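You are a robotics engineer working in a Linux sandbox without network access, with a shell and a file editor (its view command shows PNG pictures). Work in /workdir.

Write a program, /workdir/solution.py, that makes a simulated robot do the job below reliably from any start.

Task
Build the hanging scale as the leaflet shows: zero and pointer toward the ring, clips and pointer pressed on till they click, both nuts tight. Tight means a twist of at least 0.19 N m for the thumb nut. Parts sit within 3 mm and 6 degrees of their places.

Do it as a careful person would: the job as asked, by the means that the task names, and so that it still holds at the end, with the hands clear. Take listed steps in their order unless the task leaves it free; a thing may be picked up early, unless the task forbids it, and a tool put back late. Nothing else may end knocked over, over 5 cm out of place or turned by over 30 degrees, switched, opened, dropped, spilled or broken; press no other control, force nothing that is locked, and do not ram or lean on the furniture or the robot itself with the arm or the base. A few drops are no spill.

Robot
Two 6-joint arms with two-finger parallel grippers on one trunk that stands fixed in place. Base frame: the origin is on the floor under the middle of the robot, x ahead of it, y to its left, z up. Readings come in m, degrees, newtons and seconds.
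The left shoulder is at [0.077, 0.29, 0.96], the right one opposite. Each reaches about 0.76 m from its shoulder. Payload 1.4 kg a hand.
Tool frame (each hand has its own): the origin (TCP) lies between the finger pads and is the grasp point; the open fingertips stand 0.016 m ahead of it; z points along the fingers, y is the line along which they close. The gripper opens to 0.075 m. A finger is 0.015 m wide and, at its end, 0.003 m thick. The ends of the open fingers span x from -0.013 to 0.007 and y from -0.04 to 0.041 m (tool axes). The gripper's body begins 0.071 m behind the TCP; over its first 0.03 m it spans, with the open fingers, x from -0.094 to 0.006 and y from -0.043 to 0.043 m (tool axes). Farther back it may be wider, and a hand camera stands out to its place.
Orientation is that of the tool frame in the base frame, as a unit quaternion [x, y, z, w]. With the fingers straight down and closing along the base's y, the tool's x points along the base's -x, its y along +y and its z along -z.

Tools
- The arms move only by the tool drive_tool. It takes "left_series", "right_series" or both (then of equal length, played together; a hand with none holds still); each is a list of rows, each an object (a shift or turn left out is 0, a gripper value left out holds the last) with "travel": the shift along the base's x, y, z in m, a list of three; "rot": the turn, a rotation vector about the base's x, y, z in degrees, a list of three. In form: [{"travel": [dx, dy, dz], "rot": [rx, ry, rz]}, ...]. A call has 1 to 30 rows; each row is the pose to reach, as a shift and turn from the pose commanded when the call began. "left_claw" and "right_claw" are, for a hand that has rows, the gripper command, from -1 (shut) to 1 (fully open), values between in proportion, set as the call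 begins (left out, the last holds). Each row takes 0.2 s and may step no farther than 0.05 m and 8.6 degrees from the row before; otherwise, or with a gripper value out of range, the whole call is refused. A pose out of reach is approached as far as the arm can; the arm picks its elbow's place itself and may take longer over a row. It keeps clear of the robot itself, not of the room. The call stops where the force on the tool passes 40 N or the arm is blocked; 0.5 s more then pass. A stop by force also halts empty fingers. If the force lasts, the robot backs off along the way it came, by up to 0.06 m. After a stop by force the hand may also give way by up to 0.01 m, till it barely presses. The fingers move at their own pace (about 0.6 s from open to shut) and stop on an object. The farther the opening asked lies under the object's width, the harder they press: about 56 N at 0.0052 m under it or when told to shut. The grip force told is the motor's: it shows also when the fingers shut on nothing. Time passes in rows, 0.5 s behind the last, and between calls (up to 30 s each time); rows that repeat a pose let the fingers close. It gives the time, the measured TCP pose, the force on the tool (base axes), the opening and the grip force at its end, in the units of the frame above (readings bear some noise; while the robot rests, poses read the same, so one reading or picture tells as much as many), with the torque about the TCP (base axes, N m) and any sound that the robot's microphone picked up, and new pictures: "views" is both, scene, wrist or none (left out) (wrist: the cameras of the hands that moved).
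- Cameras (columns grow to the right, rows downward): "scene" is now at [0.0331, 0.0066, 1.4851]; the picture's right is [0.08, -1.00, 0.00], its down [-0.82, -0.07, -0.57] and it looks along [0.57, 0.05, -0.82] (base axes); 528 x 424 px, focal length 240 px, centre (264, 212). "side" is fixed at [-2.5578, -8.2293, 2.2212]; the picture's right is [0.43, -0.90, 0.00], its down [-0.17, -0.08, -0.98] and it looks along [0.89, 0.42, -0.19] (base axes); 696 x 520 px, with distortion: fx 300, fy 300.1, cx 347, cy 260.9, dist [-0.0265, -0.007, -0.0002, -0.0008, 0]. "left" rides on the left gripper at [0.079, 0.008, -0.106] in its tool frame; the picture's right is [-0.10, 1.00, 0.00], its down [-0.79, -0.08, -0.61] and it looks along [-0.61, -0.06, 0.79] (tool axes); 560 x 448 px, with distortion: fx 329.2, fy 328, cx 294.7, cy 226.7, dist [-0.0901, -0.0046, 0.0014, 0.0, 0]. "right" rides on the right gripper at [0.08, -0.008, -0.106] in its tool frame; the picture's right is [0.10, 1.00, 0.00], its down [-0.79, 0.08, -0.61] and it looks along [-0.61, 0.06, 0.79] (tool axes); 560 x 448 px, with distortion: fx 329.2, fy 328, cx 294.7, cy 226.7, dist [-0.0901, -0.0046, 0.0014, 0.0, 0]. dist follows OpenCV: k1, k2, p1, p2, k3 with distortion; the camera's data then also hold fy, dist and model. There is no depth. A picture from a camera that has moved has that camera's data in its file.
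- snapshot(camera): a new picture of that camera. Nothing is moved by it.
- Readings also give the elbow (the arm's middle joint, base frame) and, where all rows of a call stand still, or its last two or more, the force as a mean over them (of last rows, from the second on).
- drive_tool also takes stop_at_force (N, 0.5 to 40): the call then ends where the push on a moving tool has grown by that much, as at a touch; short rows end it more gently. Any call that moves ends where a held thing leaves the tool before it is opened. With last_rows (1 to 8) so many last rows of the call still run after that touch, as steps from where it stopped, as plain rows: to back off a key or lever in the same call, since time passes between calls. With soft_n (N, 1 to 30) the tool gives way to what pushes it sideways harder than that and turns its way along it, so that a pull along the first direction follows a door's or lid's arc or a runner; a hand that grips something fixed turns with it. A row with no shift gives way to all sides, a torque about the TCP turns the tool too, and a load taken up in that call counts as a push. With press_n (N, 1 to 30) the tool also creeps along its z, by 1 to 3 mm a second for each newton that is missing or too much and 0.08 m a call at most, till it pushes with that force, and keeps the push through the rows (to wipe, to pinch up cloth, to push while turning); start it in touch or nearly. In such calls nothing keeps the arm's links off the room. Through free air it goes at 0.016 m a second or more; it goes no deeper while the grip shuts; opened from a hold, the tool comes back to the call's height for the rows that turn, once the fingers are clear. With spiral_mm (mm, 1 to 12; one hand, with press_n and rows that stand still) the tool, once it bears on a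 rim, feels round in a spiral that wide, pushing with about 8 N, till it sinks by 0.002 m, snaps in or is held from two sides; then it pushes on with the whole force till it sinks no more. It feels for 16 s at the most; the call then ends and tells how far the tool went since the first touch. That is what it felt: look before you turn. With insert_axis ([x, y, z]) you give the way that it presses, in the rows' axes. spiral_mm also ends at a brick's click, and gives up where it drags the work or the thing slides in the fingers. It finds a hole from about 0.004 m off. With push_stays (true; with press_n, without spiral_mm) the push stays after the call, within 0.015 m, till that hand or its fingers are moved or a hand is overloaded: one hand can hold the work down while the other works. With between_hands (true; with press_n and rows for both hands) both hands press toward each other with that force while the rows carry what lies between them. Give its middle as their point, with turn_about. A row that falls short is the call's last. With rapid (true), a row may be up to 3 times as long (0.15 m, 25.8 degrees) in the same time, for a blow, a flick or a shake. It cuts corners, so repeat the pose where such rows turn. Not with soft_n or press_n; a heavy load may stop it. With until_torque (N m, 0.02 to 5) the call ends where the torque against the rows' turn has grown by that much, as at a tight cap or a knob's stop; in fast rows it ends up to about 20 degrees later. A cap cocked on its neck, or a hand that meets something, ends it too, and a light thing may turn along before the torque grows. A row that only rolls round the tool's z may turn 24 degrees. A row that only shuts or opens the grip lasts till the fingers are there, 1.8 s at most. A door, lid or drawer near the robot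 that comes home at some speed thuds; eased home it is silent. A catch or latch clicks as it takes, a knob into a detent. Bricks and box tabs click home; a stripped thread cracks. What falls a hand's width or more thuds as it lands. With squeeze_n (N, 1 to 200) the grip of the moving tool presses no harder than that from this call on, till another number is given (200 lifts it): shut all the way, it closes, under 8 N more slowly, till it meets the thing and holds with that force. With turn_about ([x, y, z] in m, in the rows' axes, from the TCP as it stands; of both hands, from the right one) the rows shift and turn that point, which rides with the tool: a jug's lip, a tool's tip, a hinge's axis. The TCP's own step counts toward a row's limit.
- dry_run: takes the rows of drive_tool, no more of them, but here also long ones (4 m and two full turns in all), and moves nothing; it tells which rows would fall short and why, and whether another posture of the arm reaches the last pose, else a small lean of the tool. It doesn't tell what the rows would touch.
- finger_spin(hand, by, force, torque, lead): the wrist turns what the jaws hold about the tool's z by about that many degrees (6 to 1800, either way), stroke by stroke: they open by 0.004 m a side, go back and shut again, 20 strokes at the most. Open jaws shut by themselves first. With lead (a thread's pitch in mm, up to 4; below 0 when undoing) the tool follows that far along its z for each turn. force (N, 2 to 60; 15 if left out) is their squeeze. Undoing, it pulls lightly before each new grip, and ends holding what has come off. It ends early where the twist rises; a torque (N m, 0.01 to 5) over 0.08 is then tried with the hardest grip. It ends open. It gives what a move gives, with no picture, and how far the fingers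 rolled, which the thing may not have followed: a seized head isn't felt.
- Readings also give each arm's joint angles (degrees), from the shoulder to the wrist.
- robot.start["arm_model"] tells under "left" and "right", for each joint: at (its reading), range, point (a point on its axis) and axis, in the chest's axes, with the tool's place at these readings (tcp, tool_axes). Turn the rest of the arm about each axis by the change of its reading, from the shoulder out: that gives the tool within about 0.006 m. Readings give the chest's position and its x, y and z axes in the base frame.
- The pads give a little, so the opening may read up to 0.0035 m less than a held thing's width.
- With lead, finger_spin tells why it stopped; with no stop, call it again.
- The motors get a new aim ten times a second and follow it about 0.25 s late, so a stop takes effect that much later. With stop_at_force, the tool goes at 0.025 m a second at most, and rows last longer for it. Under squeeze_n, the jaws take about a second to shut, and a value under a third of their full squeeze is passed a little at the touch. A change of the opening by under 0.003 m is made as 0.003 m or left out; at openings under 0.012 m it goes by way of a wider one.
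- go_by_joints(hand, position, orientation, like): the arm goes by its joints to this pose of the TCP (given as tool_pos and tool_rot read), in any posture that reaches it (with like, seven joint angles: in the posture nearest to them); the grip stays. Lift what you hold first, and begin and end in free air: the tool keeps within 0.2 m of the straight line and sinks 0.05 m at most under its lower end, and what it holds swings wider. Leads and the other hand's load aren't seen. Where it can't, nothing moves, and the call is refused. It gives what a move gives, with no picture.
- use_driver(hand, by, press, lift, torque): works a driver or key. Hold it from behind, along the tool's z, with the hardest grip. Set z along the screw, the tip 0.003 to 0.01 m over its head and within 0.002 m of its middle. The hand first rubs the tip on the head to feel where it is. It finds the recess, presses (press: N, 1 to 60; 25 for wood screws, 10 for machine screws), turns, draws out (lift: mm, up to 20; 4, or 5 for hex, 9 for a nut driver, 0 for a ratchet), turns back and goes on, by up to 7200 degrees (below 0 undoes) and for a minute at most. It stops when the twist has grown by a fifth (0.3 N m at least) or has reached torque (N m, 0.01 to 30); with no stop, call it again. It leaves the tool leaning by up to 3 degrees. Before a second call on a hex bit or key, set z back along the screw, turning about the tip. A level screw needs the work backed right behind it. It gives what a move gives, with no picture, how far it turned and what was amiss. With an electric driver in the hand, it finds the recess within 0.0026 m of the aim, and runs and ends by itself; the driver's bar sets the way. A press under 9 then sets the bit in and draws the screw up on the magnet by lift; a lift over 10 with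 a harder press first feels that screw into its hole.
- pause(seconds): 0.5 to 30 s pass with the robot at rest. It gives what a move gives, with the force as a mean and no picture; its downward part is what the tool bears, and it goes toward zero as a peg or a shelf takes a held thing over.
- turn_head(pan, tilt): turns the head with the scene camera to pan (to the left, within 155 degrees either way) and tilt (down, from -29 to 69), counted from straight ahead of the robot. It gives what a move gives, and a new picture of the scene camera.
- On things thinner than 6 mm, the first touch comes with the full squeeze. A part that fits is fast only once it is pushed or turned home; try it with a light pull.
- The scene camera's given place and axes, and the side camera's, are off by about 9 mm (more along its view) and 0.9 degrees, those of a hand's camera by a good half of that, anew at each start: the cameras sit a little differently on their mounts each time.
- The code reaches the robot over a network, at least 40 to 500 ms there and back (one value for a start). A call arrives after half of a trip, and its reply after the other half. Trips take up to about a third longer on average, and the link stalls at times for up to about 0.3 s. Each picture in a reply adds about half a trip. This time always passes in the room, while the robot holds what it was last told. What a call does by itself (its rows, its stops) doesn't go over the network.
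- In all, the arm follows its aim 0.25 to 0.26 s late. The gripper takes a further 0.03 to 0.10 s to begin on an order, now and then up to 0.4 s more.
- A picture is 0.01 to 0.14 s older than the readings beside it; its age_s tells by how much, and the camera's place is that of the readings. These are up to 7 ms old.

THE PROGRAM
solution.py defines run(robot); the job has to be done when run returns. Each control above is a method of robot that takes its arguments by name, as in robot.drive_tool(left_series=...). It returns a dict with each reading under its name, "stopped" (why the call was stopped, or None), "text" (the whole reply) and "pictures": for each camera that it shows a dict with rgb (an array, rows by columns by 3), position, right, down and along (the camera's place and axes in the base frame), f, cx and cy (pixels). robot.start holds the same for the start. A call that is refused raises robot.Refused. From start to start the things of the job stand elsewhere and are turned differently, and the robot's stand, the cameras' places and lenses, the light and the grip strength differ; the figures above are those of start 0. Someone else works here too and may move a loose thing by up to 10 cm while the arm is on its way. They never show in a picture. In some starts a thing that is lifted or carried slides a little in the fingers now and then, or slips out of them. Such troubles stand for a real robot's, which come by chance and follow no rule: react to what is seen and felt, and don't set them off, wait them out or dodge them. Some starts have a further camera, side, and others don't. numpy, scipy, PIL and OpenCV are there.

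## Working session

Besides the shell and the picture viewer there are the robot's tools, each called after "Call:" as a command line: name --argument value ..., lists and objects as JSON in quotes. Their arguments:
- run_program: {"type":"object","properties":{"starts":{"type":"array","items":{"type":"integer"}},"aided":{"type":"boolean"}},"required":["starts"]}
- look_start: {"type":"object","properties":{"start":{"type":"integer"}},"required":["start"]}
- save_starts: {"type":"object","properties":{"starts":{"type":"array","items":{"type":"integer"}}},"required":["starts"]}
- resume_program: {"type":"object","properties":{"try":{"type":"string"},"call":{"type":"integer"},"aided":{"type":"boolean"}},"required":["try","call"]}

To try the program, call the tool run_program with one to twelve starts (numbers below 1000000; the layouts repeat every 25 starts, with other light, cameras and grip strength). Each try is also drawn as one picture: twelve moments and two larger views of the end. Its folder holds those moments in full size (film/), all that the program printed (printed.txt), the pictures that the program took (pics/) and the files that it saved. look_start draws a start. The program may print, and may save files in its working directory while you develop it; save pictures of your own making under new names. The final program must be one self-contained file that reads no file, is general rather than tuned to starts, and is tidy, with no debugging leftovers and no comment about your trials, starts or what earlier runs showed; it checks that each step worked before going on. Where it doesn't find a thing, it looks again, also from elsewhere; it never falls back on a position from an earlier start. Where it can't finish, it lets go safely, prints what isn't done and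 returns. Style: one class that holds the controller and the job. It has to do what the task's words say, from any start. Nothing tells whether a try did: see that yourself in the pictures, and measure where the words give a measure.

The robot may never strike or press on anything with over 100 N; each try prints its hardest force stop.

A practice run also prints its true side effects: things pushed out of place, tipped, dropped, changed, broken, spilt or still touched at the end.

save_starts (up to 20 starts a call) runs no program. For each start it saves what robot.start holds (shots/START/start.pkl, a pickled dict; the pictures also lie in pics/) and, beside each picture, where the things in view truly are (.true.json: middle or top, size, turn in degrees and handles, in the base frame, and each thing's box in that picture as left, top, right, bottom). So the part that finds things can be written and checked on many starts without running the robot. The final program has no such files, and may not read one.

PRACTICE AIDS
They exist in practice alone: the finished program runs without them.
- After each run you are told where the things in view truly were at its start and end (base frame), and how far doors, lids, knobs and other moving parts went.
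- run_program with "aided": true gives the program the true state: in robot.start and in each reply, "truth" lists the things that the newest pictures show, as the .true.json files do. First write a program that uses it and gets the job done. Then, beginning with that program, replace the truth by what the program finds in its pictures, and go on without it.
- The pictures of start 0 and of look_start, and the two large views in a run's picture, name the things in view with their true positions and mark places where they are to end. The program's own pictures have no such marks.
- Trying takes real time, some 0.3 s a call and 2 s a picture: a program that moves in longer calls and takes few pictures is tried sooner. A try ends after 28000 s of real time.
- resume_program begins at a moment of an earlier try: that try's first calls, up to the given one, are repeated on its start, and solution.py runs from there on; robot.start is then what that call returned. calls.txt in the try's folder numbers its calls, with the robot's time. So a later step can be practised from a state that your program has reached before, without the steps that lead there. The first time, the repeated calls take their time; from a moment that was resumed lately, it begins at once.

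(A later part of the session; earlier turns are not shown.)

```bash
cd /workdir && cat src/p8.py
```

```text
    # ------------------------------------------------------------ fitting the parts

    def fitted(self, kind, index):
        """The part that sits in a seat; None if there is none."""
        return next((t for t in self.all(kind) if t['seat'] is not None and length(gap(t['seat'], SEATS[kind][index])[:2]) < 0.02), None)

    def check_case(self, view, spin=2, felt=False, stud=None):
        """Corrects the case's pose by a view, but not its height once that was felt; most closely at a stud, if given."""
        rise, lean = (0.05, 0.05) if felt else (2, 0.5)
        found = self.see(view, self.case, (3, rise, lean, spin), 8)
        if found['share'] < 0.55:
            found = max(found, self.see(view, self.case, (6, 1.5 * rise, 2 * lean, 2 * spin), 25), key=lambda found: found['share'])
        if found['share'] < 0.35:
            return False
        self.case['T'] = found['T']
        if stud is not None:
            self.check_stud(view, stud[:3, 3])
        return True

    def check_stud(self, view, stud):
        """Corrects the case's pose by what shows around a stud. A miss across the ear is taken as a turn of the case."""
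        T, found = self.case['T'], self.see(view, self.case, (1.5, 0.05, 0.02, 0.02), near=stud)
        if found['share'] < 0.6:
            wide = self.see(view, self.case, (6, 0.05, 0.02, 0.02), 30, near=stud)
            found = wide if wide['share'] > found['share'] + 0.1 else found
        if found['share'] > 0.45:
            x, y, _ = carry(inv(T) @ found['T'], stud)
            self.case['T'] = found['T'] @ frame(stud) @ turn('z', np.degrees(np.arctan(y / x))) @ frame(-stud)

    def offset(self, thing, seat, aside=False):
        """How a held part lies off its seat, by a picture that shows both. Unless it is aside, the cover hides the case's ears."""
        view = self.look(thing['hand'])
        if not self.check_hold(thing, view):
            raise Mishap(f"the {thing['kind']} has slipped")
        spin = 0.02 if thing['kind'] == 'cover' and not aside else 2
        if not self.check_case(view, spin, thing['felt'], seat if thing['kind'] == 'nut' else None):
            raise Mishap('the case has moved')
        x = gap(self.case['T'] @ seat, self.pose(thing))
        if length(x[3:]) > ASKEW:
            raise Mishap(f"the {thing['kind']} is held the wrong way")
        return x

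    def aim(self, thing, seat, height, close):
        """Brings a held part to a height over its seat."""
        hand, size = thing['hand'], np.abs(POINTS[thing['kind']][:, :2]).max()
        for _ in range(5):
            x = np.r_[height * UP, 0, 0, 0] - self.offset(thing, seat)
            straight = length(x[3:5]) < 1.2 * DEG and abs(x[5]) * size < 1.5 * close
            if straight and length(x[:2]) < close and abs(x[2]) < 2 * MM:
                break
            goal = frame(x[:3]) @ self.tool(hand) if straight else raised(self.case['T'] @ seat, height) @ inv(thing['hold'])
            self.settle(hand, goal, 0.7 * close, 3)

    def gauge(self, thing, seat):
        """Touches the cover's rim with a held nut, to learn just how high the nut is."""
        rim = rim_by(seat)
        self.travel(thing['hand'], raised(self.case['T'] @ rim, 0.02) @ inv(thing['hold']))
        self.aim(thing, rim, 0.014, 1.5 * MM)
        self.press(thing['hand'], 3, 0.02)
        thing['felt'] = True
        self.reckon(thing, self.pose(thing)[2, 3] - self.offset(thing, rim)[2])
        self.lift(thing['hand'], 0.008)

    def next_try(self, thing, missed, bias=0):
        """The likeliest shift of a seat after its pin was missed at these shifts. A view errs most along its own direction."""
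        way = self.sight(thing) * (1, 1, 0) @ self.case['T'][:3, :3]
        spread = np.linalg.inv(np.eye(3) * (1.1 * MM) ** 2 + np.outer(way, way) * (3 * MM) ** 2)
        off = PROBES + bias * way
        chance = np.exp(-0.5 * (off @ spread * off).sum(1))
        for shift in missed:
            chance *= 1 - 0.6 * np.exp(-(length(PROBES[:, :2] - shift[:2]) / (1.3 * MM)) ** 4)
        return frame(PROBES[chance.argmax()])

    def insert(self, thing, seat):
        """Lowers a held part onto its seat. Where it bears on a pin's top instead, it is aimed anew or felt into place."""
        hand, kind, missed = thing['hand'], thing['kind'], []
        gates = np.array(GATES[kind]) * MM - seat[2, 3]
        top, gate = max(gates[0] + 0.012, 0.072 - seat[2, 3]), gates[0]
        on = gates[-1] * (0.75 if kind == 'pinion' else 0.5)
        self.travel(hand, raised(self.case['T'] @ seat, top) @ inv(thing['hold']))
        self.aim(thing, seat, top, 1.5 * MM)
        for attempt in range(12):
            goal, hover = self.next_try(thing, missed) @ seat, gate + (4 if thing['felt'] else 6) * MM
            self.settle(hand, raised(self.case['T'] @ goal, hover) @ inv(thing['hold']), MM, 2)
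            self.aim(thing, goal, hover, 0.6 * MM)
            self.press(hand, 4, hover)
            x = self.offset(thing, seat)
            if attempt % 2 and kind != 'nut' and x[2] > (on if kind == 'pinion' else min(on, 6 * MM)) and length(x[:2]) < 4 * MM:
                self.press(hand, 7, 0, spiral_mm=3)
                x = self.offset(thing, seat)
            if kind == 'nut' and x[2] < -2.5 * MM:
                raise Mishap('the nut has gone down beside its stud')
            if length(x[:2]) > 5 * MM:
                gate = gates[0]
            elif x[2] < on and length(x[:2]) < 4 * MM:
                return
            else:
                before, gate, thing['felt'] = gate, gates[np.abs(gates - x[2]).argmin()], True
                self.reckon(thing, self.pose(thing)[2, 3] + np.clip(gate - x[2], -3 * MM, 3 * MM) * (kind != 'nut'))
                if gate != before:
                    missed = []
                elif attempt or kind == 'nut':
                    missed += [gap(seat, goal), gap(seat, inv(self.case['T']) @ self.pose(thing))]
            self.lift(hand, gate + 4 * MM - x[2])
        raise Mishap(f'the {kind} does not go on')

    def cap(self, cover, seat):
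        """Sets the cover on: first the ear that is held, with the other one high; then that one is swept over its stud."""
        hand, side, missed = cover['hand'], np.sign(inv(cover['hold'])[0, 3]), []
        ears, nudge = frame(np.outer((side, -side), (0.106, 0, 0))), np.eye(4)

        def hinged(height, pitch, yaw=0):
            held = raised(self.case['T'] @ nudge @ seat, height) @ ears[0] @ turn('z', yaw) @ turn('y', side * pitch) @ ears[1]
            return held @ inv(cover['hold'])

        def misses(aside=False):
            self.offset(cover, seat, aside)
            return gap(self.case['T'] @ seat @ ears, self.pose(cover) @ ears)[:, :3] @ self.case['T'][:3, :3]

        for attempt in range(10):
            self.travel(hand, frame(self.case['T'][:3, 1] * 0.035 * (-1) ** attempt) @ hinged(0.034, 4))
            misses(True)
            nudge = self.next_try(cover, missed, 1.5 * MM)
            for height in (0.032, 0.025, 0.024):
                self.settle(hand, hinged(height, 4), 0.6 * MM, 3)
                if height > 0.024:
                    misses()
            self.press(hand, 4, 0.012)
            near = misses()[0]
            if near[2] < 0.012 and length(near[:2]) < 5 * MM:
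                nudge = frame(near * (1, 1, 0))
                self.settle(hand, hinged(0.007, 4), MM, 2)
                u = np.linspace(0, 1, 48)
                self.drive(hand, [hinged(0.007, pitch, yaw) for pitch, yaw in zip(4 - 4.5 * u, 2 * np.sin(6 * np.pi * u))])
                self.ease(hand, self.lower(hand, hinged(0, -0.5), 2 * MM), 2 * MM)
                near, far = misses()
                if near[2] < 5 * MM and far[2] < 9 * MM and length(far[:2]) < 8 * MM:
                    return
            else:
                missed += [nudge[:3, 3], near]
            self.lift(hand, 0.032 - near[2])
        raise Mishap('the cover does not go on')

    def snap(self, thing):
        """Presses a part home till it is heard to click."""
        for force in (10, 18, 26, 26):
            if 'snap' in self.heard or 'click' in self.heard:
                break
            self.bear(thing['hand'], [self.tool(thing['hand'])] * 4, thing['hold'][:3, 3], -force * UP)
        if 'snap' not in self.heard and 'click' not in self.heard:
            raise Mishap(f"the {thing['kind']} does not click")

    def touch_rim(self, hand, seat, tool):
        """Touches the cover's rim with shut fingers, well beside the nut that they turn, to learn just how high it is for this arm."""
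        tools = frame((turn('z', [30, -30]) @ rim_by(seat))[:, :3, 3] - seat[:3, 3] - GRIP * UP) @ tool
        tool = tools[self.strain(hand, self.case['T'] @ tools).argmin()]
        self.travel(hand, raised(self.case['T'] @ tool, 0.035), SHUT)
        if not self.check_case(self.look(hand)):
            raise Mishap('the case has moved')
        self.settle(hand, raised(self.case['T'] @ tool, 0.01), MM, 2)
        self.press(hand, 3, 0.015)
        self.case['T'] = raised(self.case['T'], np.clip(gap(self.case['T'] @ tool, self.tool(hand))[2] + MM / 2, -7 * MM, 7 * MM))

    def tighten(self, index):
        """Runs a nut down its stud stroke by stroke till it is snug, then slowly turns it tight."""
        nut, seat, snug, tight = self.fitted('nut', index), SEATS['nut'][index], False, False
        cost = self.spinning(index, self.case['T'][None])[0]
        if np.isinf(cost.min()):
            raise RuntimeError('a nut is out of reach')
        k, span, first = np.unravel_index(cost.argmin(), cost.shape)
        hand, poses = HANDS[k], seat @ np.roll(SPINS, -first, 0)[:STROKES[span] + 1]
        self.make_way(hand)
        self.touch_rim(hand, seat, poses[0])
        self.travel(hand, raised(self.case['T'] @ poses[0], 0.03), WIDE)
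        for stroke in range(120):
            if not self.check_case(self.look(hand), 2, True, seat):
                break
            if not stroke:
                self.settle(hand, raised(self.case['T'] @ poses[0], 0.018), MM, 2)
            self.settle(hand, self.case['T'] @ poses[0], MM, 2)
            self.grip(hand, 0)
            if self.opening(hand) < 0.02:
                break
            path = seat @ turn('z', -np.arange(1.5, 16, 1.5)) @ inv(seat) @ poses[0] if snug else poses[1:]
            resisted = not self.drive(hand, self.case['T'] @ path, until_torque=TIGHT if snug else SNUG)
            turned = -gap(self.case['T'] @ poses[0], self.tool(hand))[5]
            nut['seat'] = raised(seat, max(nut['seat'][2, 3] - seat[2, 3] - PITCH * turned / (2 * np.pi), -THREAD))
            if snug and (resisted or self.now[hand + '_wrist_torque'][2] > TIGHT):
                tight = True
                break
            back = self.case['T'] @ poses[max(round(turned / (7.5 * DEG)), 0)::-1]
            back[:, :3, 3] += np.outer(np.linspace(1, 0, len(back)), gap(back[0], self.tool(hand))[:3] * (1, 1, 0)) + 6 * MM * UP
            self.drive(hand, [self.tool(hand), self.tool(hand), back[0], *back], WIDE)
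            snug = resisted
        seat = raised(seat, -THREAD) if tight else nut['seat']
        nut.update(hand=hand, hold=inv(self.tool(hand)) @ self.pose(nut), seat=None)
        self.release(nut, seat, tight)
        if not tight:
            raise Mishap('a nut is not tight')

    def seat_of(self, kind, index):
        """Where a part is to go in the case. A spring goes by the pins of the two bars as they truly lie."""
        seat = SEATS[kind][index]
        if kind == 'spring':
            a, b = [carry(self.all(bar)[0]['seat'], (seat[0, 3], 0, 0)) for bar in ('hook bar', 'hanger')]
            seat = frame((*(a + b)[:2] / 2, seat[2, 3])) @ turn('z', np.degrees(np.arctan2(a[0] - b[0], b[1] - a[1])))
        return seat

    def release(self, thing, seat, fast=False):
        """Lets a part go and looks, from several sides if need be, whether it sits in its place. Gives its heading's error.

        A part that was felt or heard to be fast counts as in place in any case."""
        hand, kind = thing['hand'], thing['kind']
        self.let_go(thing)
        thing['T'] = self.case['T'] @ seat
        for again in range(4):
            view = self.glance(middle(kind, thing['T']), close_range(kind)) if again else self.look(hand)
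            if view and self.check_case(view, stud=seat if kind == 'nut' else None):
                found = self.see(view, thing, (1.5, 0.3, 0.05, 2 if kind != 'cover' else 0.3), 6, self.case['T'] @ seat)
                x = gap(self.case['T'] @ seat, found['T'])
                if found['share'] > 0.5 and length(x[:2]) < 2.4 * MM and (found['headed'] or kind != 'dial'):
                    thing['seat'], self.views = inv(self.case['T']) @ found['T'] if kind in PLAYING else seat, []
                    return x[5] / DEG
            elif again:
                self.seek_case()
                thing['T'] = self.case['T'] @ seat
        if not fast:
            self.seek(thing)
            x = gap(self.case['T'] @ seat, thing['T'])
            if kind != 'nut' or length(x[:2]) > 6 * MM or length(x[3:5]) > 12 * DEG:
                raise Mishap(f'the {kind} is not in its place')
        thing['seat'], self.views = seat, []
        return 0

    def straighten(self, thing, hand, grasp, seat):
        """Takes hold of a part on its pin again and turns it true."""
        kind = thing['kind']
        G, width = self.grasps[kind]['tool'][grasp], self.grasps[kind]['width'][grasp]
        self.make_way(hand)
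        self.travel(hand, raised(self.pose(thing) @ G, 0.03), width + 8 * MM)
        for height in (0.016, 0.012):
            self.check_case(self.look(hand))
            self.settle(hand, raised(self.pose(thing) @ G, height), 0.7 * MM, 3)
        self.lower(hand, self.pose(thing) @ G, 0)
        self.grip(hand, 0)
        thing.update(hand=hand, hold=inv(self.tool(hand)) @ self.pose(thing), seat=None, share=0.8, depth=0)
        for _ in range(2):
            error, axis = self.offset(thing, seat)[5] / DEG, frame(self.pose(thing)[:3, 3])
            self.settle(hand, axis @ turn('z', -error) @ inv(axis) @ self.tool(hand), 0.6 * MM, 2)

    def fit_part(self, kind, index):
        if np.isinf(self.seating(kind, index, self.case['T'][None]).min()):
            self.move_case([(kind, index)])
        final = self.seating(kind, index, self.case['T'][None])[0]
        thing = min((t for t in self.loose() if t['kind'] == kind), key=lambda t: self.route(t, final.min(0))[0])
        self.fetch(thing, final.min(0))
        hand, grasp, self.heard = thing['hand'], thing['grasp'], ''
        seat = alike(kind, self.seat_of(kind, index))[final[:, HANDS.index(hand), grasp].argmin()]
        if kind == 'nut':
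            self.gauge(thing, seat)
        (self.cap if kind == 'cover' else self.insert)(thing, seat)
        if kind in CLICKING:
            self.snap(thing)
        error = self.release(thing, seat, kind in CLICKING)
        for _ in range(3):
            if abs(error) > SKEW.get(kind, 180):
                self.straighten(thing, hand, grasp, seat)
                error = self.release(thing, seat, kind in CLICKING)
        if kind in SKEW and abs(error) > 5:
            raise RuntimeError(f'the {kind} does not sit straight')

    # ------------------------------------------------------------ the job

    def do_step(self, kind, index):
        self.draw_back()
        if not self.fitted(kind, index):
            self.fit_part(kind, index)
        if kind == 'nut':
            self.tighten(index)

    def empty_hands(self):
        """Puts down what the hands hold. What has fallen out of them is looked for."""
        for thing in [t for t in self.things if t['hand']]:
            hand, kind = thing['hand'], thing['kind']
            stuck = not self.slide_to(hand, raised(self.tool(hand), 0.03), 0.004, stop_at_force=25)
            if stuck or self.opening(hand) < 0.7 * MM:
                self.let_go(thing)
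                thing['T'] = raised(thing['T'], self.ground([thing])[cells(thing['T'][:2, 3])] - thing['T'][2, 3])
                self.seek(thing)
            elif kind == 'case':
                self.put(thing, self.site)
            else:
                k, grasp = HANDS.index(hand), thing['grasp']
                goals, costs = min(self.stopovers(kind, self.terrain()), key=lambda stop: stop[1][:, k, grasp].min())
                self.put(thing, goals[costs[:, k, grasp].argmin()])
                self.shun(thing, grasp)

    def persist(self, step, *arguments):
        """Does a step; after a mishap, gets things back in order and tries again."""
        for attempt in range(6):
            try:
                if attempt:
                    self.empty_hands()
                    self.seek_case()
                return step(*arguments)
            except Mishap as mishap:
                print(f'Trying again: {mishap}.')
        raise RuntimeError('a step failed again and again')

    def build(self):
        left = list(ORDER)
        try:
            self.survey()
            self.persist(self.move_case, ORDER)
            while left:
                self.persist(self.do_step, *left[0])
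                left.pop(0)
            print('The scale is built.')
        except (RuntimeError, Mishap, self.robot.Refused) as trouble:
            print(f'Stopped, as {trouble}. Not fitted:', ', '.join(kind for kind, _ in left))
        for step in (self.empty_hands, lambda: self.park('left'), lambda: self.park('right')):
            try:
                step()
            except (RuntimeError, Mishap, self.robot.Refused) as trouble:
                print(f'While clearing the hands, {trouble}.')
```

```bash
cd /workdir && cat src/dbg.py | head -130; cat off.py; cat nl.py
```

```text
import pickle, time, traceback, os
np.set_printoptions(precision=1, suppress=True, linewidth=220)
LOG = open('log.txt', 'w')
def log(*a): print(*a, file=LOG, flush=True)
NAMES={'scale case':'case','ring hanger':'hanger','hook bar':'hook bar','coil spring':'spring','brass pinion':'pinion','bearing bridge':'bridge','push clip':'clip','thumb nut':'nut','scale pointer':'pointer','scale dial':'dial','glazed cover':'cover'}
MID={'case':(0,0,33),'hanger':(0,40.5,8),'hook bar':(0,-11.5,8.5),'spring':(0,0,6.5),'pinion':(0,0,30),'bridge':(0,0,3),'clip':(0,0,6),'nut':(0,0,16.5),'pointer':(0,21,6),'dial':(0,0,5.5),'cover':(0,0,15)}
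def true_pose(t): return frame(t['centre'])@turn('z',t['yaw'])@frame(-np.array(MID[NAMES[t['name']]])*MM)
def mmdeg(x): return x*np.r_[[1e3]*3,[1/DEG]*3]
def brief(T): return '%s h%.1f t%.1f'%(T[:3,3]*1e3,heading(T),np.degrees(np.arccos(np.clip(T[2,2],-1,1))))
class Counter:
    def __init__(c,robot,n): c.robot,c.n,c.start,c.last,c.Refused=robot,n,robot.start,None,robot.Refused
    def __getattr__(c,name):
        def f(**k):
            c.n+=1; c.last=getattr(c.robot,name)(**k); return c.last
        return f
class Dev(ScaleBuilder):
    tag=''; verbose=False; keep=True
    def __init__(s,robot,resume=None):
        s.shots=[]; s.t0=time.process_time()
        if resume:
            d=min((pickle.load(open(r,'rb')) for r in resume),key=lambda d:sum(length(np.subtract(d['state']['now'][h+'_tool_pos'],robot.start[h+'_tool_pos'])) for h in HANDS)); s.__dict__.update(d['state']); s.robot=Counter(robot,d['n'])
            if 'v2' not in d['state']:
                s.bench+=.0011; s.case['T']=raised(s.case['T'],.0011)
                for t in s.things:
                    if t['seat'] is not None: t['seat']=raised(t['seat'],-.0011)
            s.v2=1; s.heard=''; s.kept=[]
            for t in s.things: t.setdefault('drawn',[]); t.setdefault('felt',False); t.setdefault('depth',0)
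            s.grasps,s.seats,s.views={kind: make_grasps(kind) for kind in PINCHES},{},[]
        else: super().__init__(Counter(robot,0)); s.v2=1
    def checkpoint(s,name):
        if not s.keep: return
        st={k:v for k,v in s.__dict__.items() if k not in('robot','grasps','seats','views','shots','t0','verbose','keep','route','fetch')}
        st['now']={k:v for k,v in s.now.items() if k!='pictures'}; st['counts']={k:v.astype(np.float32) for k,v in st['counts'].items()}
        pickle.dump(dict(state=st,n=s.robot.n),open('ck_%d.pkl'%s.robot.n,'wb')); log('CHECKPOINT',name,s.robot.n,'t=%.0f'%s.now['clock'])
    def look(s,hand):
        v=super().look(hand); v['n']=s.robot.n; tr=s.robot.last.get('truth')
        s.shots.append(dict(n=v['n'],hand=hand,opening=hand and s.opening(hand),truth=tr,tag=s.tag,camera=s.camera(v),mount=hand and s.mount[hand],reading=v.get('reading'),
                            poses=[(t['kind'],s.pose(t),t['hand'],t['seat'] is not None) for t in s.things],fits=[]))
        return v
    def see(s,view,thing,*a,**k):
        f=super().see(view,thing,*a,**k)
        if 'T' in thing:
            log('  see #%d'%view['n'],(view['hand'] or 'h')[0],thing['kind'],round(f['share'],2),f['count'],mmdeg(gap(s.pose(thing),f['T'])))
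            if s.shots and s.shots[-1]['n']==view['n']: s.shots[-1]['fits'].append((thing['kind'],f['T'],f['share']))
        return f
    def call(s,name,**k):
        r=super().call(name,**k)
        if r['stopped']: log('  STOP',s.robot.n,name,r['stopped'])
        if s.verbose or name!='drive_tool' or any(x in k for x in('press_n','stop_at_force','until_torque')):
            h=k.get('hand') or ('left' if 'left_series' in k else 'right')
            log('  call',s.robot.n,name,{a:b for a,b in k.items() if 'series' not in a and a!='insert_axis'},h[0],s.tool(h)[:3,3]*1e3,'F',np.array(r[h+'_ft_force']),'w %.1f'%(1e3*s.opening(h)),r[h+'_finger_force'],s.extra(r))
        elif s.extra(r): log('  note',s.robot.n,s.extra(r))
        return r
    def extra(s,r):
        keys=('stops so far','mean force','joints allow','clock','_tool_','_ft_force','_wrist_torque','_grip_width','_finger_force','_joint angles','_elbow','chest ','head pan')
        return ' | '.join(l for l in r['text'].split('\n') if l.strip() and not any(k in l.split(':')[0] for k in keys))[:400]
    def rel(s,kind,seat=None):
        tr=[t for t in (s.shots[-1]['truth'] or []) if t['name'] in NAMES]
        c=[true_pose(t) for t in tr if NAMES[t['name']]=='case']; p=[true_pose(t) for t in tr if NAMES[t['name']]==kind]
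        if not c or not p: return 'n/a'
        seat=SEATS[kind][0] if seat is None else seat
        x=min((mmdeg(gap(seat,inv(c[0])@T)) for T in p),key=lambda x:length(x[:3]))
        if kind in TWO_WAYS: x[5]=(x[5]+90)%180-90
        x[5]*=kind not in ROUND; return np.r_[x[[0,1,2,5]],min([t for t in tr if NAMES[t['name']]==kind],key=lambda t:length((inv(c[0])@true_pose(t))[:3,3]-seat[:3,3]))['tilt']]
    def add(s,kind,T):
        if T is not None: log('add',kind,brief(T@frame(MIDDLE[kind])),'#%d'%s.robot.n)
        return super().add(kind,T)
    def face_case(s,v): r=super().face_case(v); log('votes',r)
    def save(s): pickle.dump(s.shots,open('shots.pkl','wb'))
    def mem(s): import resource; return resource.getrusage(0).ru_maxrss//1024
say=print
def print(*a,**k): log(*a) if 'file' not in k else say(*a,**k)
def run(robot):
    s=Dev(robot,RESUME)
    try: experiment(s)
    except Exception as e: log(traceback.format_exc()); say('ERR',repr(e)[:200])
    say(len(s.shots),'views, clock',round(s.now['clock']),'calls',s.robot.n,'cpu',round(time.process_time()-s.t0),'MB',s.mem()); s.save()
def traced(name,show):
    def f(s,*a,**k):
        log('>',name,*show(s,*a,**k),'[call %d]'%s.robot.n); s.tag=name; t=time.process_time()
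        r=getattr(ScaleBuilder,name)(s,*a,**k)
        if name=='route': log('<route %.1f'%r[0],r[1],r[2],'tilt %.0f'%slant(r[3]@s.grasps[a[0]['kind']]['tool'][r[2]],UP),'from',brief(r[3]),'to',None if r[4] is None else brief(r[4]),'cpu %.1f'%(time.process_time()-t))
        elif name=='work_spot': log('<spot',brief(r))
        elif name=='lower': log('<left %.1f'%(r*1e3),'Fz',s.now[a[0]+'_ft_force'][2])
        elif name=='grip': log('<w %.1f'%(1e3*s.opening(a[0])))
        elif name in('take','fit_part','insert'): log('<',name,r)
        return r
    setattr(Dev,name,f)
for n in('seek','take','put','draw_near','route'): traced(n,lambda s,t,*a,**k:(t['kind'],))
for n in('work_spot','move_case','empty_hands','seek_case','draw_back'): traced(n,lambda s,*a,**k:())
def quiet(name,show):
    def f(s,*a,**k):
        r=getattr(ScaleBuilder,name)(s,*a,**k); log('  '+name,show(s,r,*a)); return r
    setattr(Dev,name,f)
quiet('lower',lambda s,r,h,*a:'left %.1f Fz %.1f'%(r*1e3,s.now[h+'_ft_force'][2]))
quiet('grip',lambda s,r,h,*a:'w %.1f'%(1e3*s.opening(h)))
for n in('fit_part','tighten'): traced(n,lambda s,*a,**k:a)
for n in('insert','straighten','gauge','cap'): traced(n,lambda s,t,*a,**k:(t['kind'],))
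quiet('offset',lambda s,r,t,seat,*a:'#%d %s true %s'%(s.robot.n,mmdeg(r*1)@np.kron(np.eye(2),s.case['T'][:3,:3]),s.rel(t['kind'],seat)))
def _settle(s,hand,goal,*a,**k):
    n=s.robot.n; ScaleBuilder.settle(s,hand,goal,*a,**k)
    if s.tag=='insert' and s.loud: log('  settle',s.robot.n-n,mmdeg(gap(goal,s.tool(hand)))[:3]@s.case['T'][:3,:3])
Dev.settle=_settle; Dev.loud=False

def _release(s,thing,seat,*a):
    try: r=ScaleBuilder.release(s,thing,seat,*a)
    finally: log('RELEASE',thing['kind'],'#%d'%s.robot.n,'est',None if thing['seat'] is None else mmdeg(gap(seat,thing['seat']))[[0,1,5]],'true',s.rel(thing['kind'],seat))
    return r
Dev.release=_release
def _persist(s,step,*a):
    try: ScaleBuilder.persist(s,step,*a)
    except Exception: log(traceback.format_exc()); raise
    s.checkpoint('%s %s'%(s.tag,a if len(a)!=1 else ''))
Dev.persist=_persist
def _survey(s): ScaleBuilder.survey(s); s.checkpoint('survey')
Dev.survey=_survey

def _bear(s,hand,path,point,force):
    ScaleBuilder.bear(s,hand,path,point,force); log('  bear',s.robot.n,force,'moved',mmdeg(gap(path[-1],s.tool(hand))),'F',np.array(s.now[hand+'_ft_force']),s.heard[-20:])
Dev.bear=_bear
def final(s):
    v=s.glance(middle('case',s.case['T']),0.33); s.park('left'); s.park('right')
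    if v: log('FINAL',' | '.join('%s %s'%(k,s.rel(k,SEATS[k][i])) for k,i in ORDER))
import os,glob,json,sys
_cwd=os.getcwd()
exec(''.join(open(f).read() for f in sorted(glob.glob('/workdir/src/p*.py')))+open('/workdir/src/dbg.py').read().replace("open('log.txt', 'w')","sys.stdout"))
def unpack(v):
    v=dict(v); rgb=cv2.imdecode(v['rgb'],-1); R=v['read']
    w=make_view(dict(f=v['K'][0,0],fy=v['K'][1,1],cx=v['K'][0,2],cy=v['K'][1,2],dist=v['dist'],rgb=rgb,position=R[:3,3],right=R[:3,0],down=R[:3,1],along=R[:3,2]))
    return dict(v,**w,fingers=v['hand'] and finger_solids(v['hand'],v['opening']))
_G={}
def blank(cls=None):
    s=object.__new__(cls or ScaleBuilder)
    if not _G: _G.update({k:make_grasps(k) for k in PINCHES})
    s.grasps=_G; s.seats={}; s.kept=[]; s.views=[]; s.edge=np.float32(CHART[[0,0,-1,-1],[0,-1,-1,0]]); s.tall=np.zeros(MAP_SIZE,bool); s.top,s.unseen=np.ones((2,*CHART.shape[:2]),bool); s.counts={m:np.zeros(CHART.shape[:2]) for m in('bench','wood','paper')}; return s
def survey(run,views=True):
    d=pickle.load(open(f'/workdir/runs/{run}/survey.pkl','rb')); s=blank(); s.__dict__.update(d['state'])
    if 'given_root' not in d['state']:
        s.given_root=dict(s.root)
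        if s.sightings: s.calibrate(); s.calibrate()
    if views: s.views=[dict(unpack(v),n=i) for i,v in enumerate(d['views'])]
    return s
def truth(start):
    out=[]
    for f in glob.glob(f'/workdir/shots/{start%25}/pics/*.true.json')+glob.glob(f'/workdir/extra/{start%25}.json'):
        d=json.load(open(f))
        for t in d['things'] if isinstance(d,dict) else d:
            if not any(u['name']==t['name'] and u['centre']==t['centre'] for u in out): out.append(t)
    return out
def draw(s,v,items,scale=1,gamma=1.4,centre=None,half=None,size=None):
    """items: (kind or solids, world pose)"""
    im=(255*(v['rgb'][...,::-1]/255.)**(1/gamma)).astype(np.uint8); Ci=inv(v['camera'] if 'camera' in v else s.camera(v)); pts=[]
    items=[(SHAPES[k] if isinstance(k,str) else k,Ci@T) for k,T in items]
    for k,(solids,T) in enumerate(items):
        e=edges(v,solids,T,[it for j,it in enumerate(items) if j!=k]+[(v['fingers'],inv(s.mount[v['hand']]))],2.)
        pts.append(project(v,carry(T,e['P'])) if e else np.zeros((0,2)))
    x0=y0=0
    if size:
        if centre is None:
            p=pts[0] if len(pts[0]) else np.array([[0,0],[560,448]]); centre=(p.max(0)+p.min(0))/2; half=half or int((p.max(0)-p.min(0)).max()/2+15)
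        x0,y0=int(centre[0])-half,int(centre[1])-half
        im=cv2.copyMakeBorder(im,400,400,400,400,0)[y0+400:y0+400+2*half,x0+400:x0+400+2*half]; scale=size/(2*half)
        im=cv2.resize(im,(size,size),interpolation=cv2.INTER_CUBIC)
    else: im=cv2.resize(im,None,fx=scale,fy=scale,interpolation=cv2.INTER_CUBIC if scale>=1 else cv2.INTER_AREA)
    for k,uv in enumerate(pts):
        for u in ((uv-(x0,y0)+0.5)*scale-0.5).round().astype(int):
            if 0<=u[0]<im.shape[1] and 0<=u[1]<im.shape[0]: im[u[1],u[0]]=[(0,255,255),(255,0,255),(0,0,255),(255,255,0)][min(k,1+k%3)]
    return im[::-1,::-1].copy()
def sheet(ims,cols,out='/workdir/v/a.png'):
    ims=list(ims)
    while len(ims)%cols: ims.append(ims[0]*0)
    cv2.imwrite(out,np.vstack([np.hstack(ims[i:i+cols]) for i in range(0,len(ims),cols)]))
def ortho(s,v,z,x0,x1,y0,y1,res,T=np.eye(4)):
    xs=np.arange(x1,x0,-res); ys=np.arange(y1,y0,-res); X,Y=np.meshgrid(xs,ys,indexing='ij')
    p=carry(inv(s.camera(v))@T,np.stack([X,Y,0*X+z],-1)); im=sample(v['rgb'],project(v,p))*inside(v,p,0)[...,None]
    im=(255*(im[...,::-1]/255.)**(1/1.4)).astype(np.uint8).copy(); return im
def gridlines(im,x0,x1,y0,y1,res,step):
    for x in np.arange(np.ceil(x0/step)*step,x1,step):
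        i=int(round((x1-x)/res)); im[min(i,len(im)-1),::3]=255; cv2.putText(im,'%d'%round(x*1e3),(0,i),0,.35,(0,255,255))
    for y in np.arange(np.ceil(y0/step)*step,y1,step):
        j=int(round((y1-y)/res)); im[::3,min(j,im.shape[1]-1)]=255; cv2.putText(im,'%d'%round(y*1e3),(j,10),0,.35,(0,255,255))
    return im
def mapimg(s,scale=.4):
    H=height_map([(SHAPES[t['kind']],s.pose(t)) for t in s.things],s.bench); im=np.stack([np.clip((H-s.bench)*3000+(H>s.bench+1e-4)*90,0,255)]*3,-1).astype(np.uint8)
    up=lambda m,k: cv2.resize(np.uint8(m)*k,MAP_SIZE[::-1],interpolation=cv2.INTER_NEAREST)
    im[...,1]|=up(s.counts['bench']>.5,60); im[...,2]|=up(s.counts['paper']>.5+s.counts['bench'],100); im[...,0]|=np.uint8(s.tall)*150
    cv2.polylines(im,[((s.edge[:,0]-MAP_CORNER)/CELL)[:,::-1].astype(np.int32)],True,(0,255,255),2)
    return cv2.resize(im[250:,:][::-1,::-1],None,fx=scale,fy=scale,interpolation=cv2.INTER_AREA)

EXTRA={4:(.70,.04),7:(.569,.222),18:(.65,.235)}
def synth(start):
    """planner state from the truth"""
    s=survey('016_start0',False); TT=truth(start); s.things=[]; s.bench=.74
    for h in HANDS: s.root[h]=s.given_root[h]; s.offsets[h]=np.zeros(6)
    pin=[t for t in TT if t['name']=='brass pinion'][0]['centre']; C=frame((pin[0]+.105,pin[1]-.195,.758))@turn('z',-90)
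    s.add('case',C); s.add('cradle',raised(C,-.018)); s.add('board',frame((-.135,.303,-.018))@C); s.home=C
    for t in TT:
        k=NAMES.get(t['name'])
        if k and k!='case':
            T=true_pose(t)
            if k=='nut' and t['centre'][2]<.763: T=frame(t['centre'])@turn('z',t['yaw']-90)@turn('x',90)@frame((0,0,-.0165))
            if k not in('bridge','nut','pinion') and T[2,3]<.744: T[2,3]=.74
            s.add(k,T)
    if start%25 in EXTRA and len(s.all('clip'))<2: s.add('clip',frame((*EXTRA[start%25],.74)))
    s.top=(CHART[...,0]>C[0,3]-.245)&(CHART[...,0]<C[0,3]+.55)&(np.abs(CHART[...,1]-C[1,3])<.72)
    X,Y=np.meshgrid(np.arange(MAP_SIZE[0])*CELL+MAP_CORNER[0],np.arange(MAP_SIZE[1])*CELL+MAP_CORNER[1],indexing='ij')
    s.tall=(X>C[0,3]+.24)&(np.abs(Y-C[1,3]+.05)<.2); s.edge=cv2.convexHull(np.float32(CHART[s.top])); s.counts={'bench':s.top*1.,'wood':s.top*0.,'paper':s.top*0.}
    return s
def restore(run,n,cls=None):
    d=pickle.load(open(glob.glob(f'/workdir/runs/{run}*/ck_{n}.pkl')[0],'rb')); s=blank(cls); s.__dict__.update(d['state']); return s
# nl.py RUN from to : nut log in brief
import sys,re
L=open(f'/workdir/runs/{sys.argv[1]}/log.txt').read().split('\n'); a,b=map(int,sys.argv[2:4]); n=0
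for l in L:
    m=re.search(r'(?:\[call |#|call |STOP )(\d+)',l)
    if m: n=int(m[1])
    if a<=n<=b and not l.startswith('  see') and not l.startswith('> route'):
        l=re.sub(r'\s+',' ',l); l=re.sub(r"drive_tool \{'(\w+)': ([\d.]+)\}",r'\1 \2',l); l=re.sub(r'(offset #\d+ \[ ?\S+ \S+ \S+) \S+ \S+ \S+ ?\]',r'\1]',l); print(l[:int(sys.argv[4]) if sys.argv[4:] else 120])
```

```bash
cd /workdir; grep -E "CHECKPOINT|<spot|RELEASE|FINAL" runs/056_start128/log.txt | cut -c1-200; python nl.py 056_start128 790 830 170 | tail -25
```

```text
CHECKPOINT survey 76 t=193
<spot [438.2  60.3 740.8] h-150.0 t0.0
CHECKPOINT put  137 t=316
RELEASE hook bar #206 est [-0.1  0.3 -0.6] true [-0.7 -1.9 -0.5  0.   0. ]
CHECKPOINT insert ('hook bar', 0) 206 t=399
RELEASE hanger #266 est [-0.4 -0.3 -0. ] true [-0.7  0.3  0.   0.   0. ]
CHECKPOINT insert ('hanger', 0) 266 t=477
RELEASE spring #301 est [ 0.   1.2 -0.4] true [-0.5  1.7  0.5 -0.2  0. ]
CHECKPOINT insert ('spring', 0) 301 t=520
RELEASE spring #325 est [-0.2 -0.2 -0.6] true [ 0.   0.7  0.5 -0.2  0. ]
CHECKPOINT insert ('spring', 1) 325 t=554
RELEASE pinion #367 est [0. 0. 0.] true [0. 0. 0. 0. 0.]
CHECKPOINT insert ('pinion', 0) 367 t=607
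RELEASE bridge #410 est [0. 0. 0.] true [0. 0. 0. 0. 0.]
CHECKPOINT insert ('bridge', 0) 410 t=660
RELEASE clip #452 est [0. 0. 0.] true [-0.7  0.4  0.  -0.   0. ]
CHECKPOINT insert ('clip', 0) 452 t=706
RELEASE clip #495 est [0. 0. 0.] true [0.3 1.  0.  0.  0. ]
CHECKPOINT insert ('clip', 1) 495 t=753
RELEASE dial #557 est [-0.3 -1.7 -0.3] true [-0.5 -0.9 -0.5 -1.   0. ]
CHECKPOINT insert ('dial', 0) 557 t=834
RELEASE pointer #613 est [-0.1  1.5  0.4] true [-0.9  1.5 -1.   0.   0. ]
CHECKPOINT insert ('pointer', 0) 613 t=909
RELEASE cover #672 est [0. 0. 0.] true [-0.9  0.5  0.   0.   0. ]
CHECKPOINT cap ('cover', 0) 672 t=1041
RELEASE nut #820 est [0. 0. 0.] true [ 0.3  1.   0.2 -0.   0. ]
FINAL hook bar [-0.3 -1.4 -0.5 -1.   0. ] | hanger [ 0.8  0.2  0.  -1.   0. ] | spring [-0.7  1.9  0.5  0.   0. ] | spring [-0.8 -0.4  0.5  0.   0. ] | pinion [ 0.  0.  0. -0.  0.] | bridge [ 0.  0.  
 offset #817 [ 1.4 -1.5 0.8] true [ 0.3 1. 0.2 -0. 0. ]
< insert None
 grip w 42.6
RELEASE nut #820 est [0. 0. 0.] true [ 0.3 1. 0.2 -0. 0. ]
< fit_part None
> tighten 0 [call 820]
Traceback (most recent call last):
 File "solution.py", line 2281, in _persist
 try: ScaleBuilder.persist(s,step,*a)
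 ~~~~~~~~~~~~~~~~~~~~^^^^^^^^^^^
 File "solution.py", line 2149, in persist
 return step(*arguments)
 File "solution.py", line 2123, in do_step
 self.tighten(index)
 ~~~~~~~~~~~~^^^^^^^
 File "solution.py", line 2251, in f
 r=getattr(ScaleBuilder,name)(s,*a,**k)
 File "solution.py", line 2013, in tighten
 raise RuntimeError('a nut is out of reach')
RuntimeError: a nut is out of reach

Stopped, as a nut is out of reach. Not fitted: nut, nut
> empty_hands [call 820]
FINAL hook bar [-0.3 -1.4 -0.5 -1. 0. ] | hanger [ 0.8 0.2 0. -1. 0. ] | spring [-0.7 1.9 0.5 0. 0. ] | spring [-0.8 -0.4 0.5 0. 0. ] | pinion [ 0. 0. 0. -0. 0.] | bridge
```

```bash
cd /workdir && grep -E "CHECKPOINT|<spot|FINAL" runs/056_start134/log.txt | cut -c1-200; python nl.py 056_start134 425 460 200 | tail -32; grep -E "add |bridge" runs/056_start134/log.txt | cut -c1-150 | head -40
```

```text
CHECKPOINT survey 79 t=238
<spot [390.3 -11.7 741.8] h30.0 t0.0
CHECKPOINT put  146 t=415
CHECKPOINT insert ('hook bar', 0) 199 t=495
CHECKPOINT insert ('hanger', 0) 271 t=624
CHECKPOINT insert ('spring', 0) 298 t=664
CHECKPOINT insert ('spring', 1) 389 t=842
CHECKPOINT insert ('pinion', 0) 447 t=928
FINAL hook bar [-0.3 -1.4 -0.5 -1.   0. ] | hanger [ 0.2 -0.2  0.   0.   0. ] | spring [0.2 1.4 0.5 0.  0. ] | spring [ 0.6 -0.   0.5 -1.   0. ] | pinion [0. 0. 0. 0. 0.] | bridge [215.8 281.8 -14.   
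> take bridge [call 447]
< take False
<route inf left 0 tilt 29 from [434.7 342.2 745.1] h86.7 t0.8 to None cpu 0.0
<route inf left 0 tilt 29 from [434.7 342.2 745.1] h86.7 t0.8 to None cpu 0.0
> draw_near bridge [call 449]
Traceback (most recent call last):
 File "solution.py", line 2281, in _persist
 try: ScaleBuilder.persist(s,step,*a)
 ~~~~~~~~~~~~~~~~~~~~^^^^^^^^^^^
 File "solution.py", line 2149, in persist
 return step(*arguments)
 File "solution.py", line 2121, in do_step
 self.fit_part(kind, index)
 ~~~~~~~~~~~~~^^^^^^^^^^^^^
 File "solution.py", line 2251, in f
 r=getattr(ScaleBuilder,name)(s,*a,**k)
 File "solution.py", line 2100, in fit_part
 self.fetch(thing, final.min(0))
 ~~~~~~~~~~^^^^^^^^^^^^^^^^^^^^^
 File "solution.py", line 1782, in fetch
 self.draw_near(thing)
 ~~~~~~~~~~~~~~^^^^^^^
 File "solution.py", line 2251, in f
 r=getattr(ScaleBuilder,name)(s,*a,**k)
 File "solution.py", line 1732, in draw_near
 raise RuntimeError(f'the {kind} is out of reach')
RuntimeError: the bridge is out of reach

Stopped, as the bridge is out of reach. Not fitted: bridge, clip, clip, dial, pointer, cover, nut, nut
> empty_hands [call 449]
FINAL hook bar [-0.3 -1.4 -0.5 -1. 0. ] | hanger [ 0.2 -0.2 0. 0. 0. ] | spring [0.2 1.4 0.5 0. 0. ] | spring [ 0.6 -0. 0.5 -1. 0. ] | pinion [0. 0. 0. 0. 0.] | bridge [215.8 281.8 -14. 57. 0. ] | cli

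add case [574.2  -5.7 790.2] h90.0 t0.0 #6
add board [441.1 304.7 748.1] h89.5 t0.6 #53
add pinion [467.8 196.1 776.7] h0.0 t1.0 #55
add cover [634.1 374.6 751.3] h71.4 t1.3 #55
add dial [ 709.3 -440.2  745.4] h-95.2 t0.7 #55
add hook bar [ 678.7 -204.4  748.3] h-91.7 t0.2 #55
add hanger [ 526.6 -376.2  750.3] h-17.3 t2.9 #58
add bridge [432.7 343.7 750.7] h86.7 t0.0 #61
add spring [421.  -63.3 747.3] h85.0 t0.3 #61
add spring [717.4  -6.8 747.3] h19.9 t0.4 #69
add pointer [ 539.8 -505.9  747.5] h17.4 t1.5 #74
add nut [474.  475.8 754.4] h90.9 t91.1 #77
add nut [393.6 114.4 754.4] h-99.1 t90.3 #79
add clip [428.7 512.1 747.6] h-0.0 t0.3 #79
add clip [370.6 397.9 747.9] h0.0 t0.1 #79
add pinion [468.4 195.2 779.2] h0.0 t0.7 #102
add spring [ 374.6 -227.5  746.5] h0.5 t0.3 #105
add nut [393.6 114.1 754.3] h-99.0 t89.8 #108
add hanger [ 525.8 -375.7  750.8] h-17.3 t3.0 #212
add hanger [ 525.5 -377.   751.1] h-16.4 t2.8 #224
add hanger [ 525.7 -377.   750.4] h-16.6 t2.9 #238
add spring [733.5 -32.6 748. ] h13.2 t1.1 #310
add spring [ 672.2 -153.4  745.4] h6.7 t2.1 #322
add spring [ 643.  -294.   747.1] h-3.6 t0.1 #334
add spring [ 559.3 -325.7  746.4] h172.1 t0.5 #346
> fit_part bridge 0 [call 447]
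> route bridge [call 447]
> route bridge [call 447]
> take bridge [call 447]
  see #449 l bridge 1.0 227 [ 2.  -1.6 -4.7  0.7 -0.3  0. ]
> route bridge [call 449]
> route bridge [call 449]
> draw_near bridge [call 449]
RuntimeError: the bridge is out of reach
Stopped, as the bridge is out of reach. Not fitted: bridge, clip, clip, dial, pointer, cover, nut, nut
FINAL hook bar [-0.3 -1.4 -0.5 -1.   0. ] | hanger [ 0.2 -0.2  0.   0.   0. ] | spring [0.2 1.4 0.5 0.  0. ] | spring [ 0.6 -0.   0.5 -1.   0. ] | pin
```

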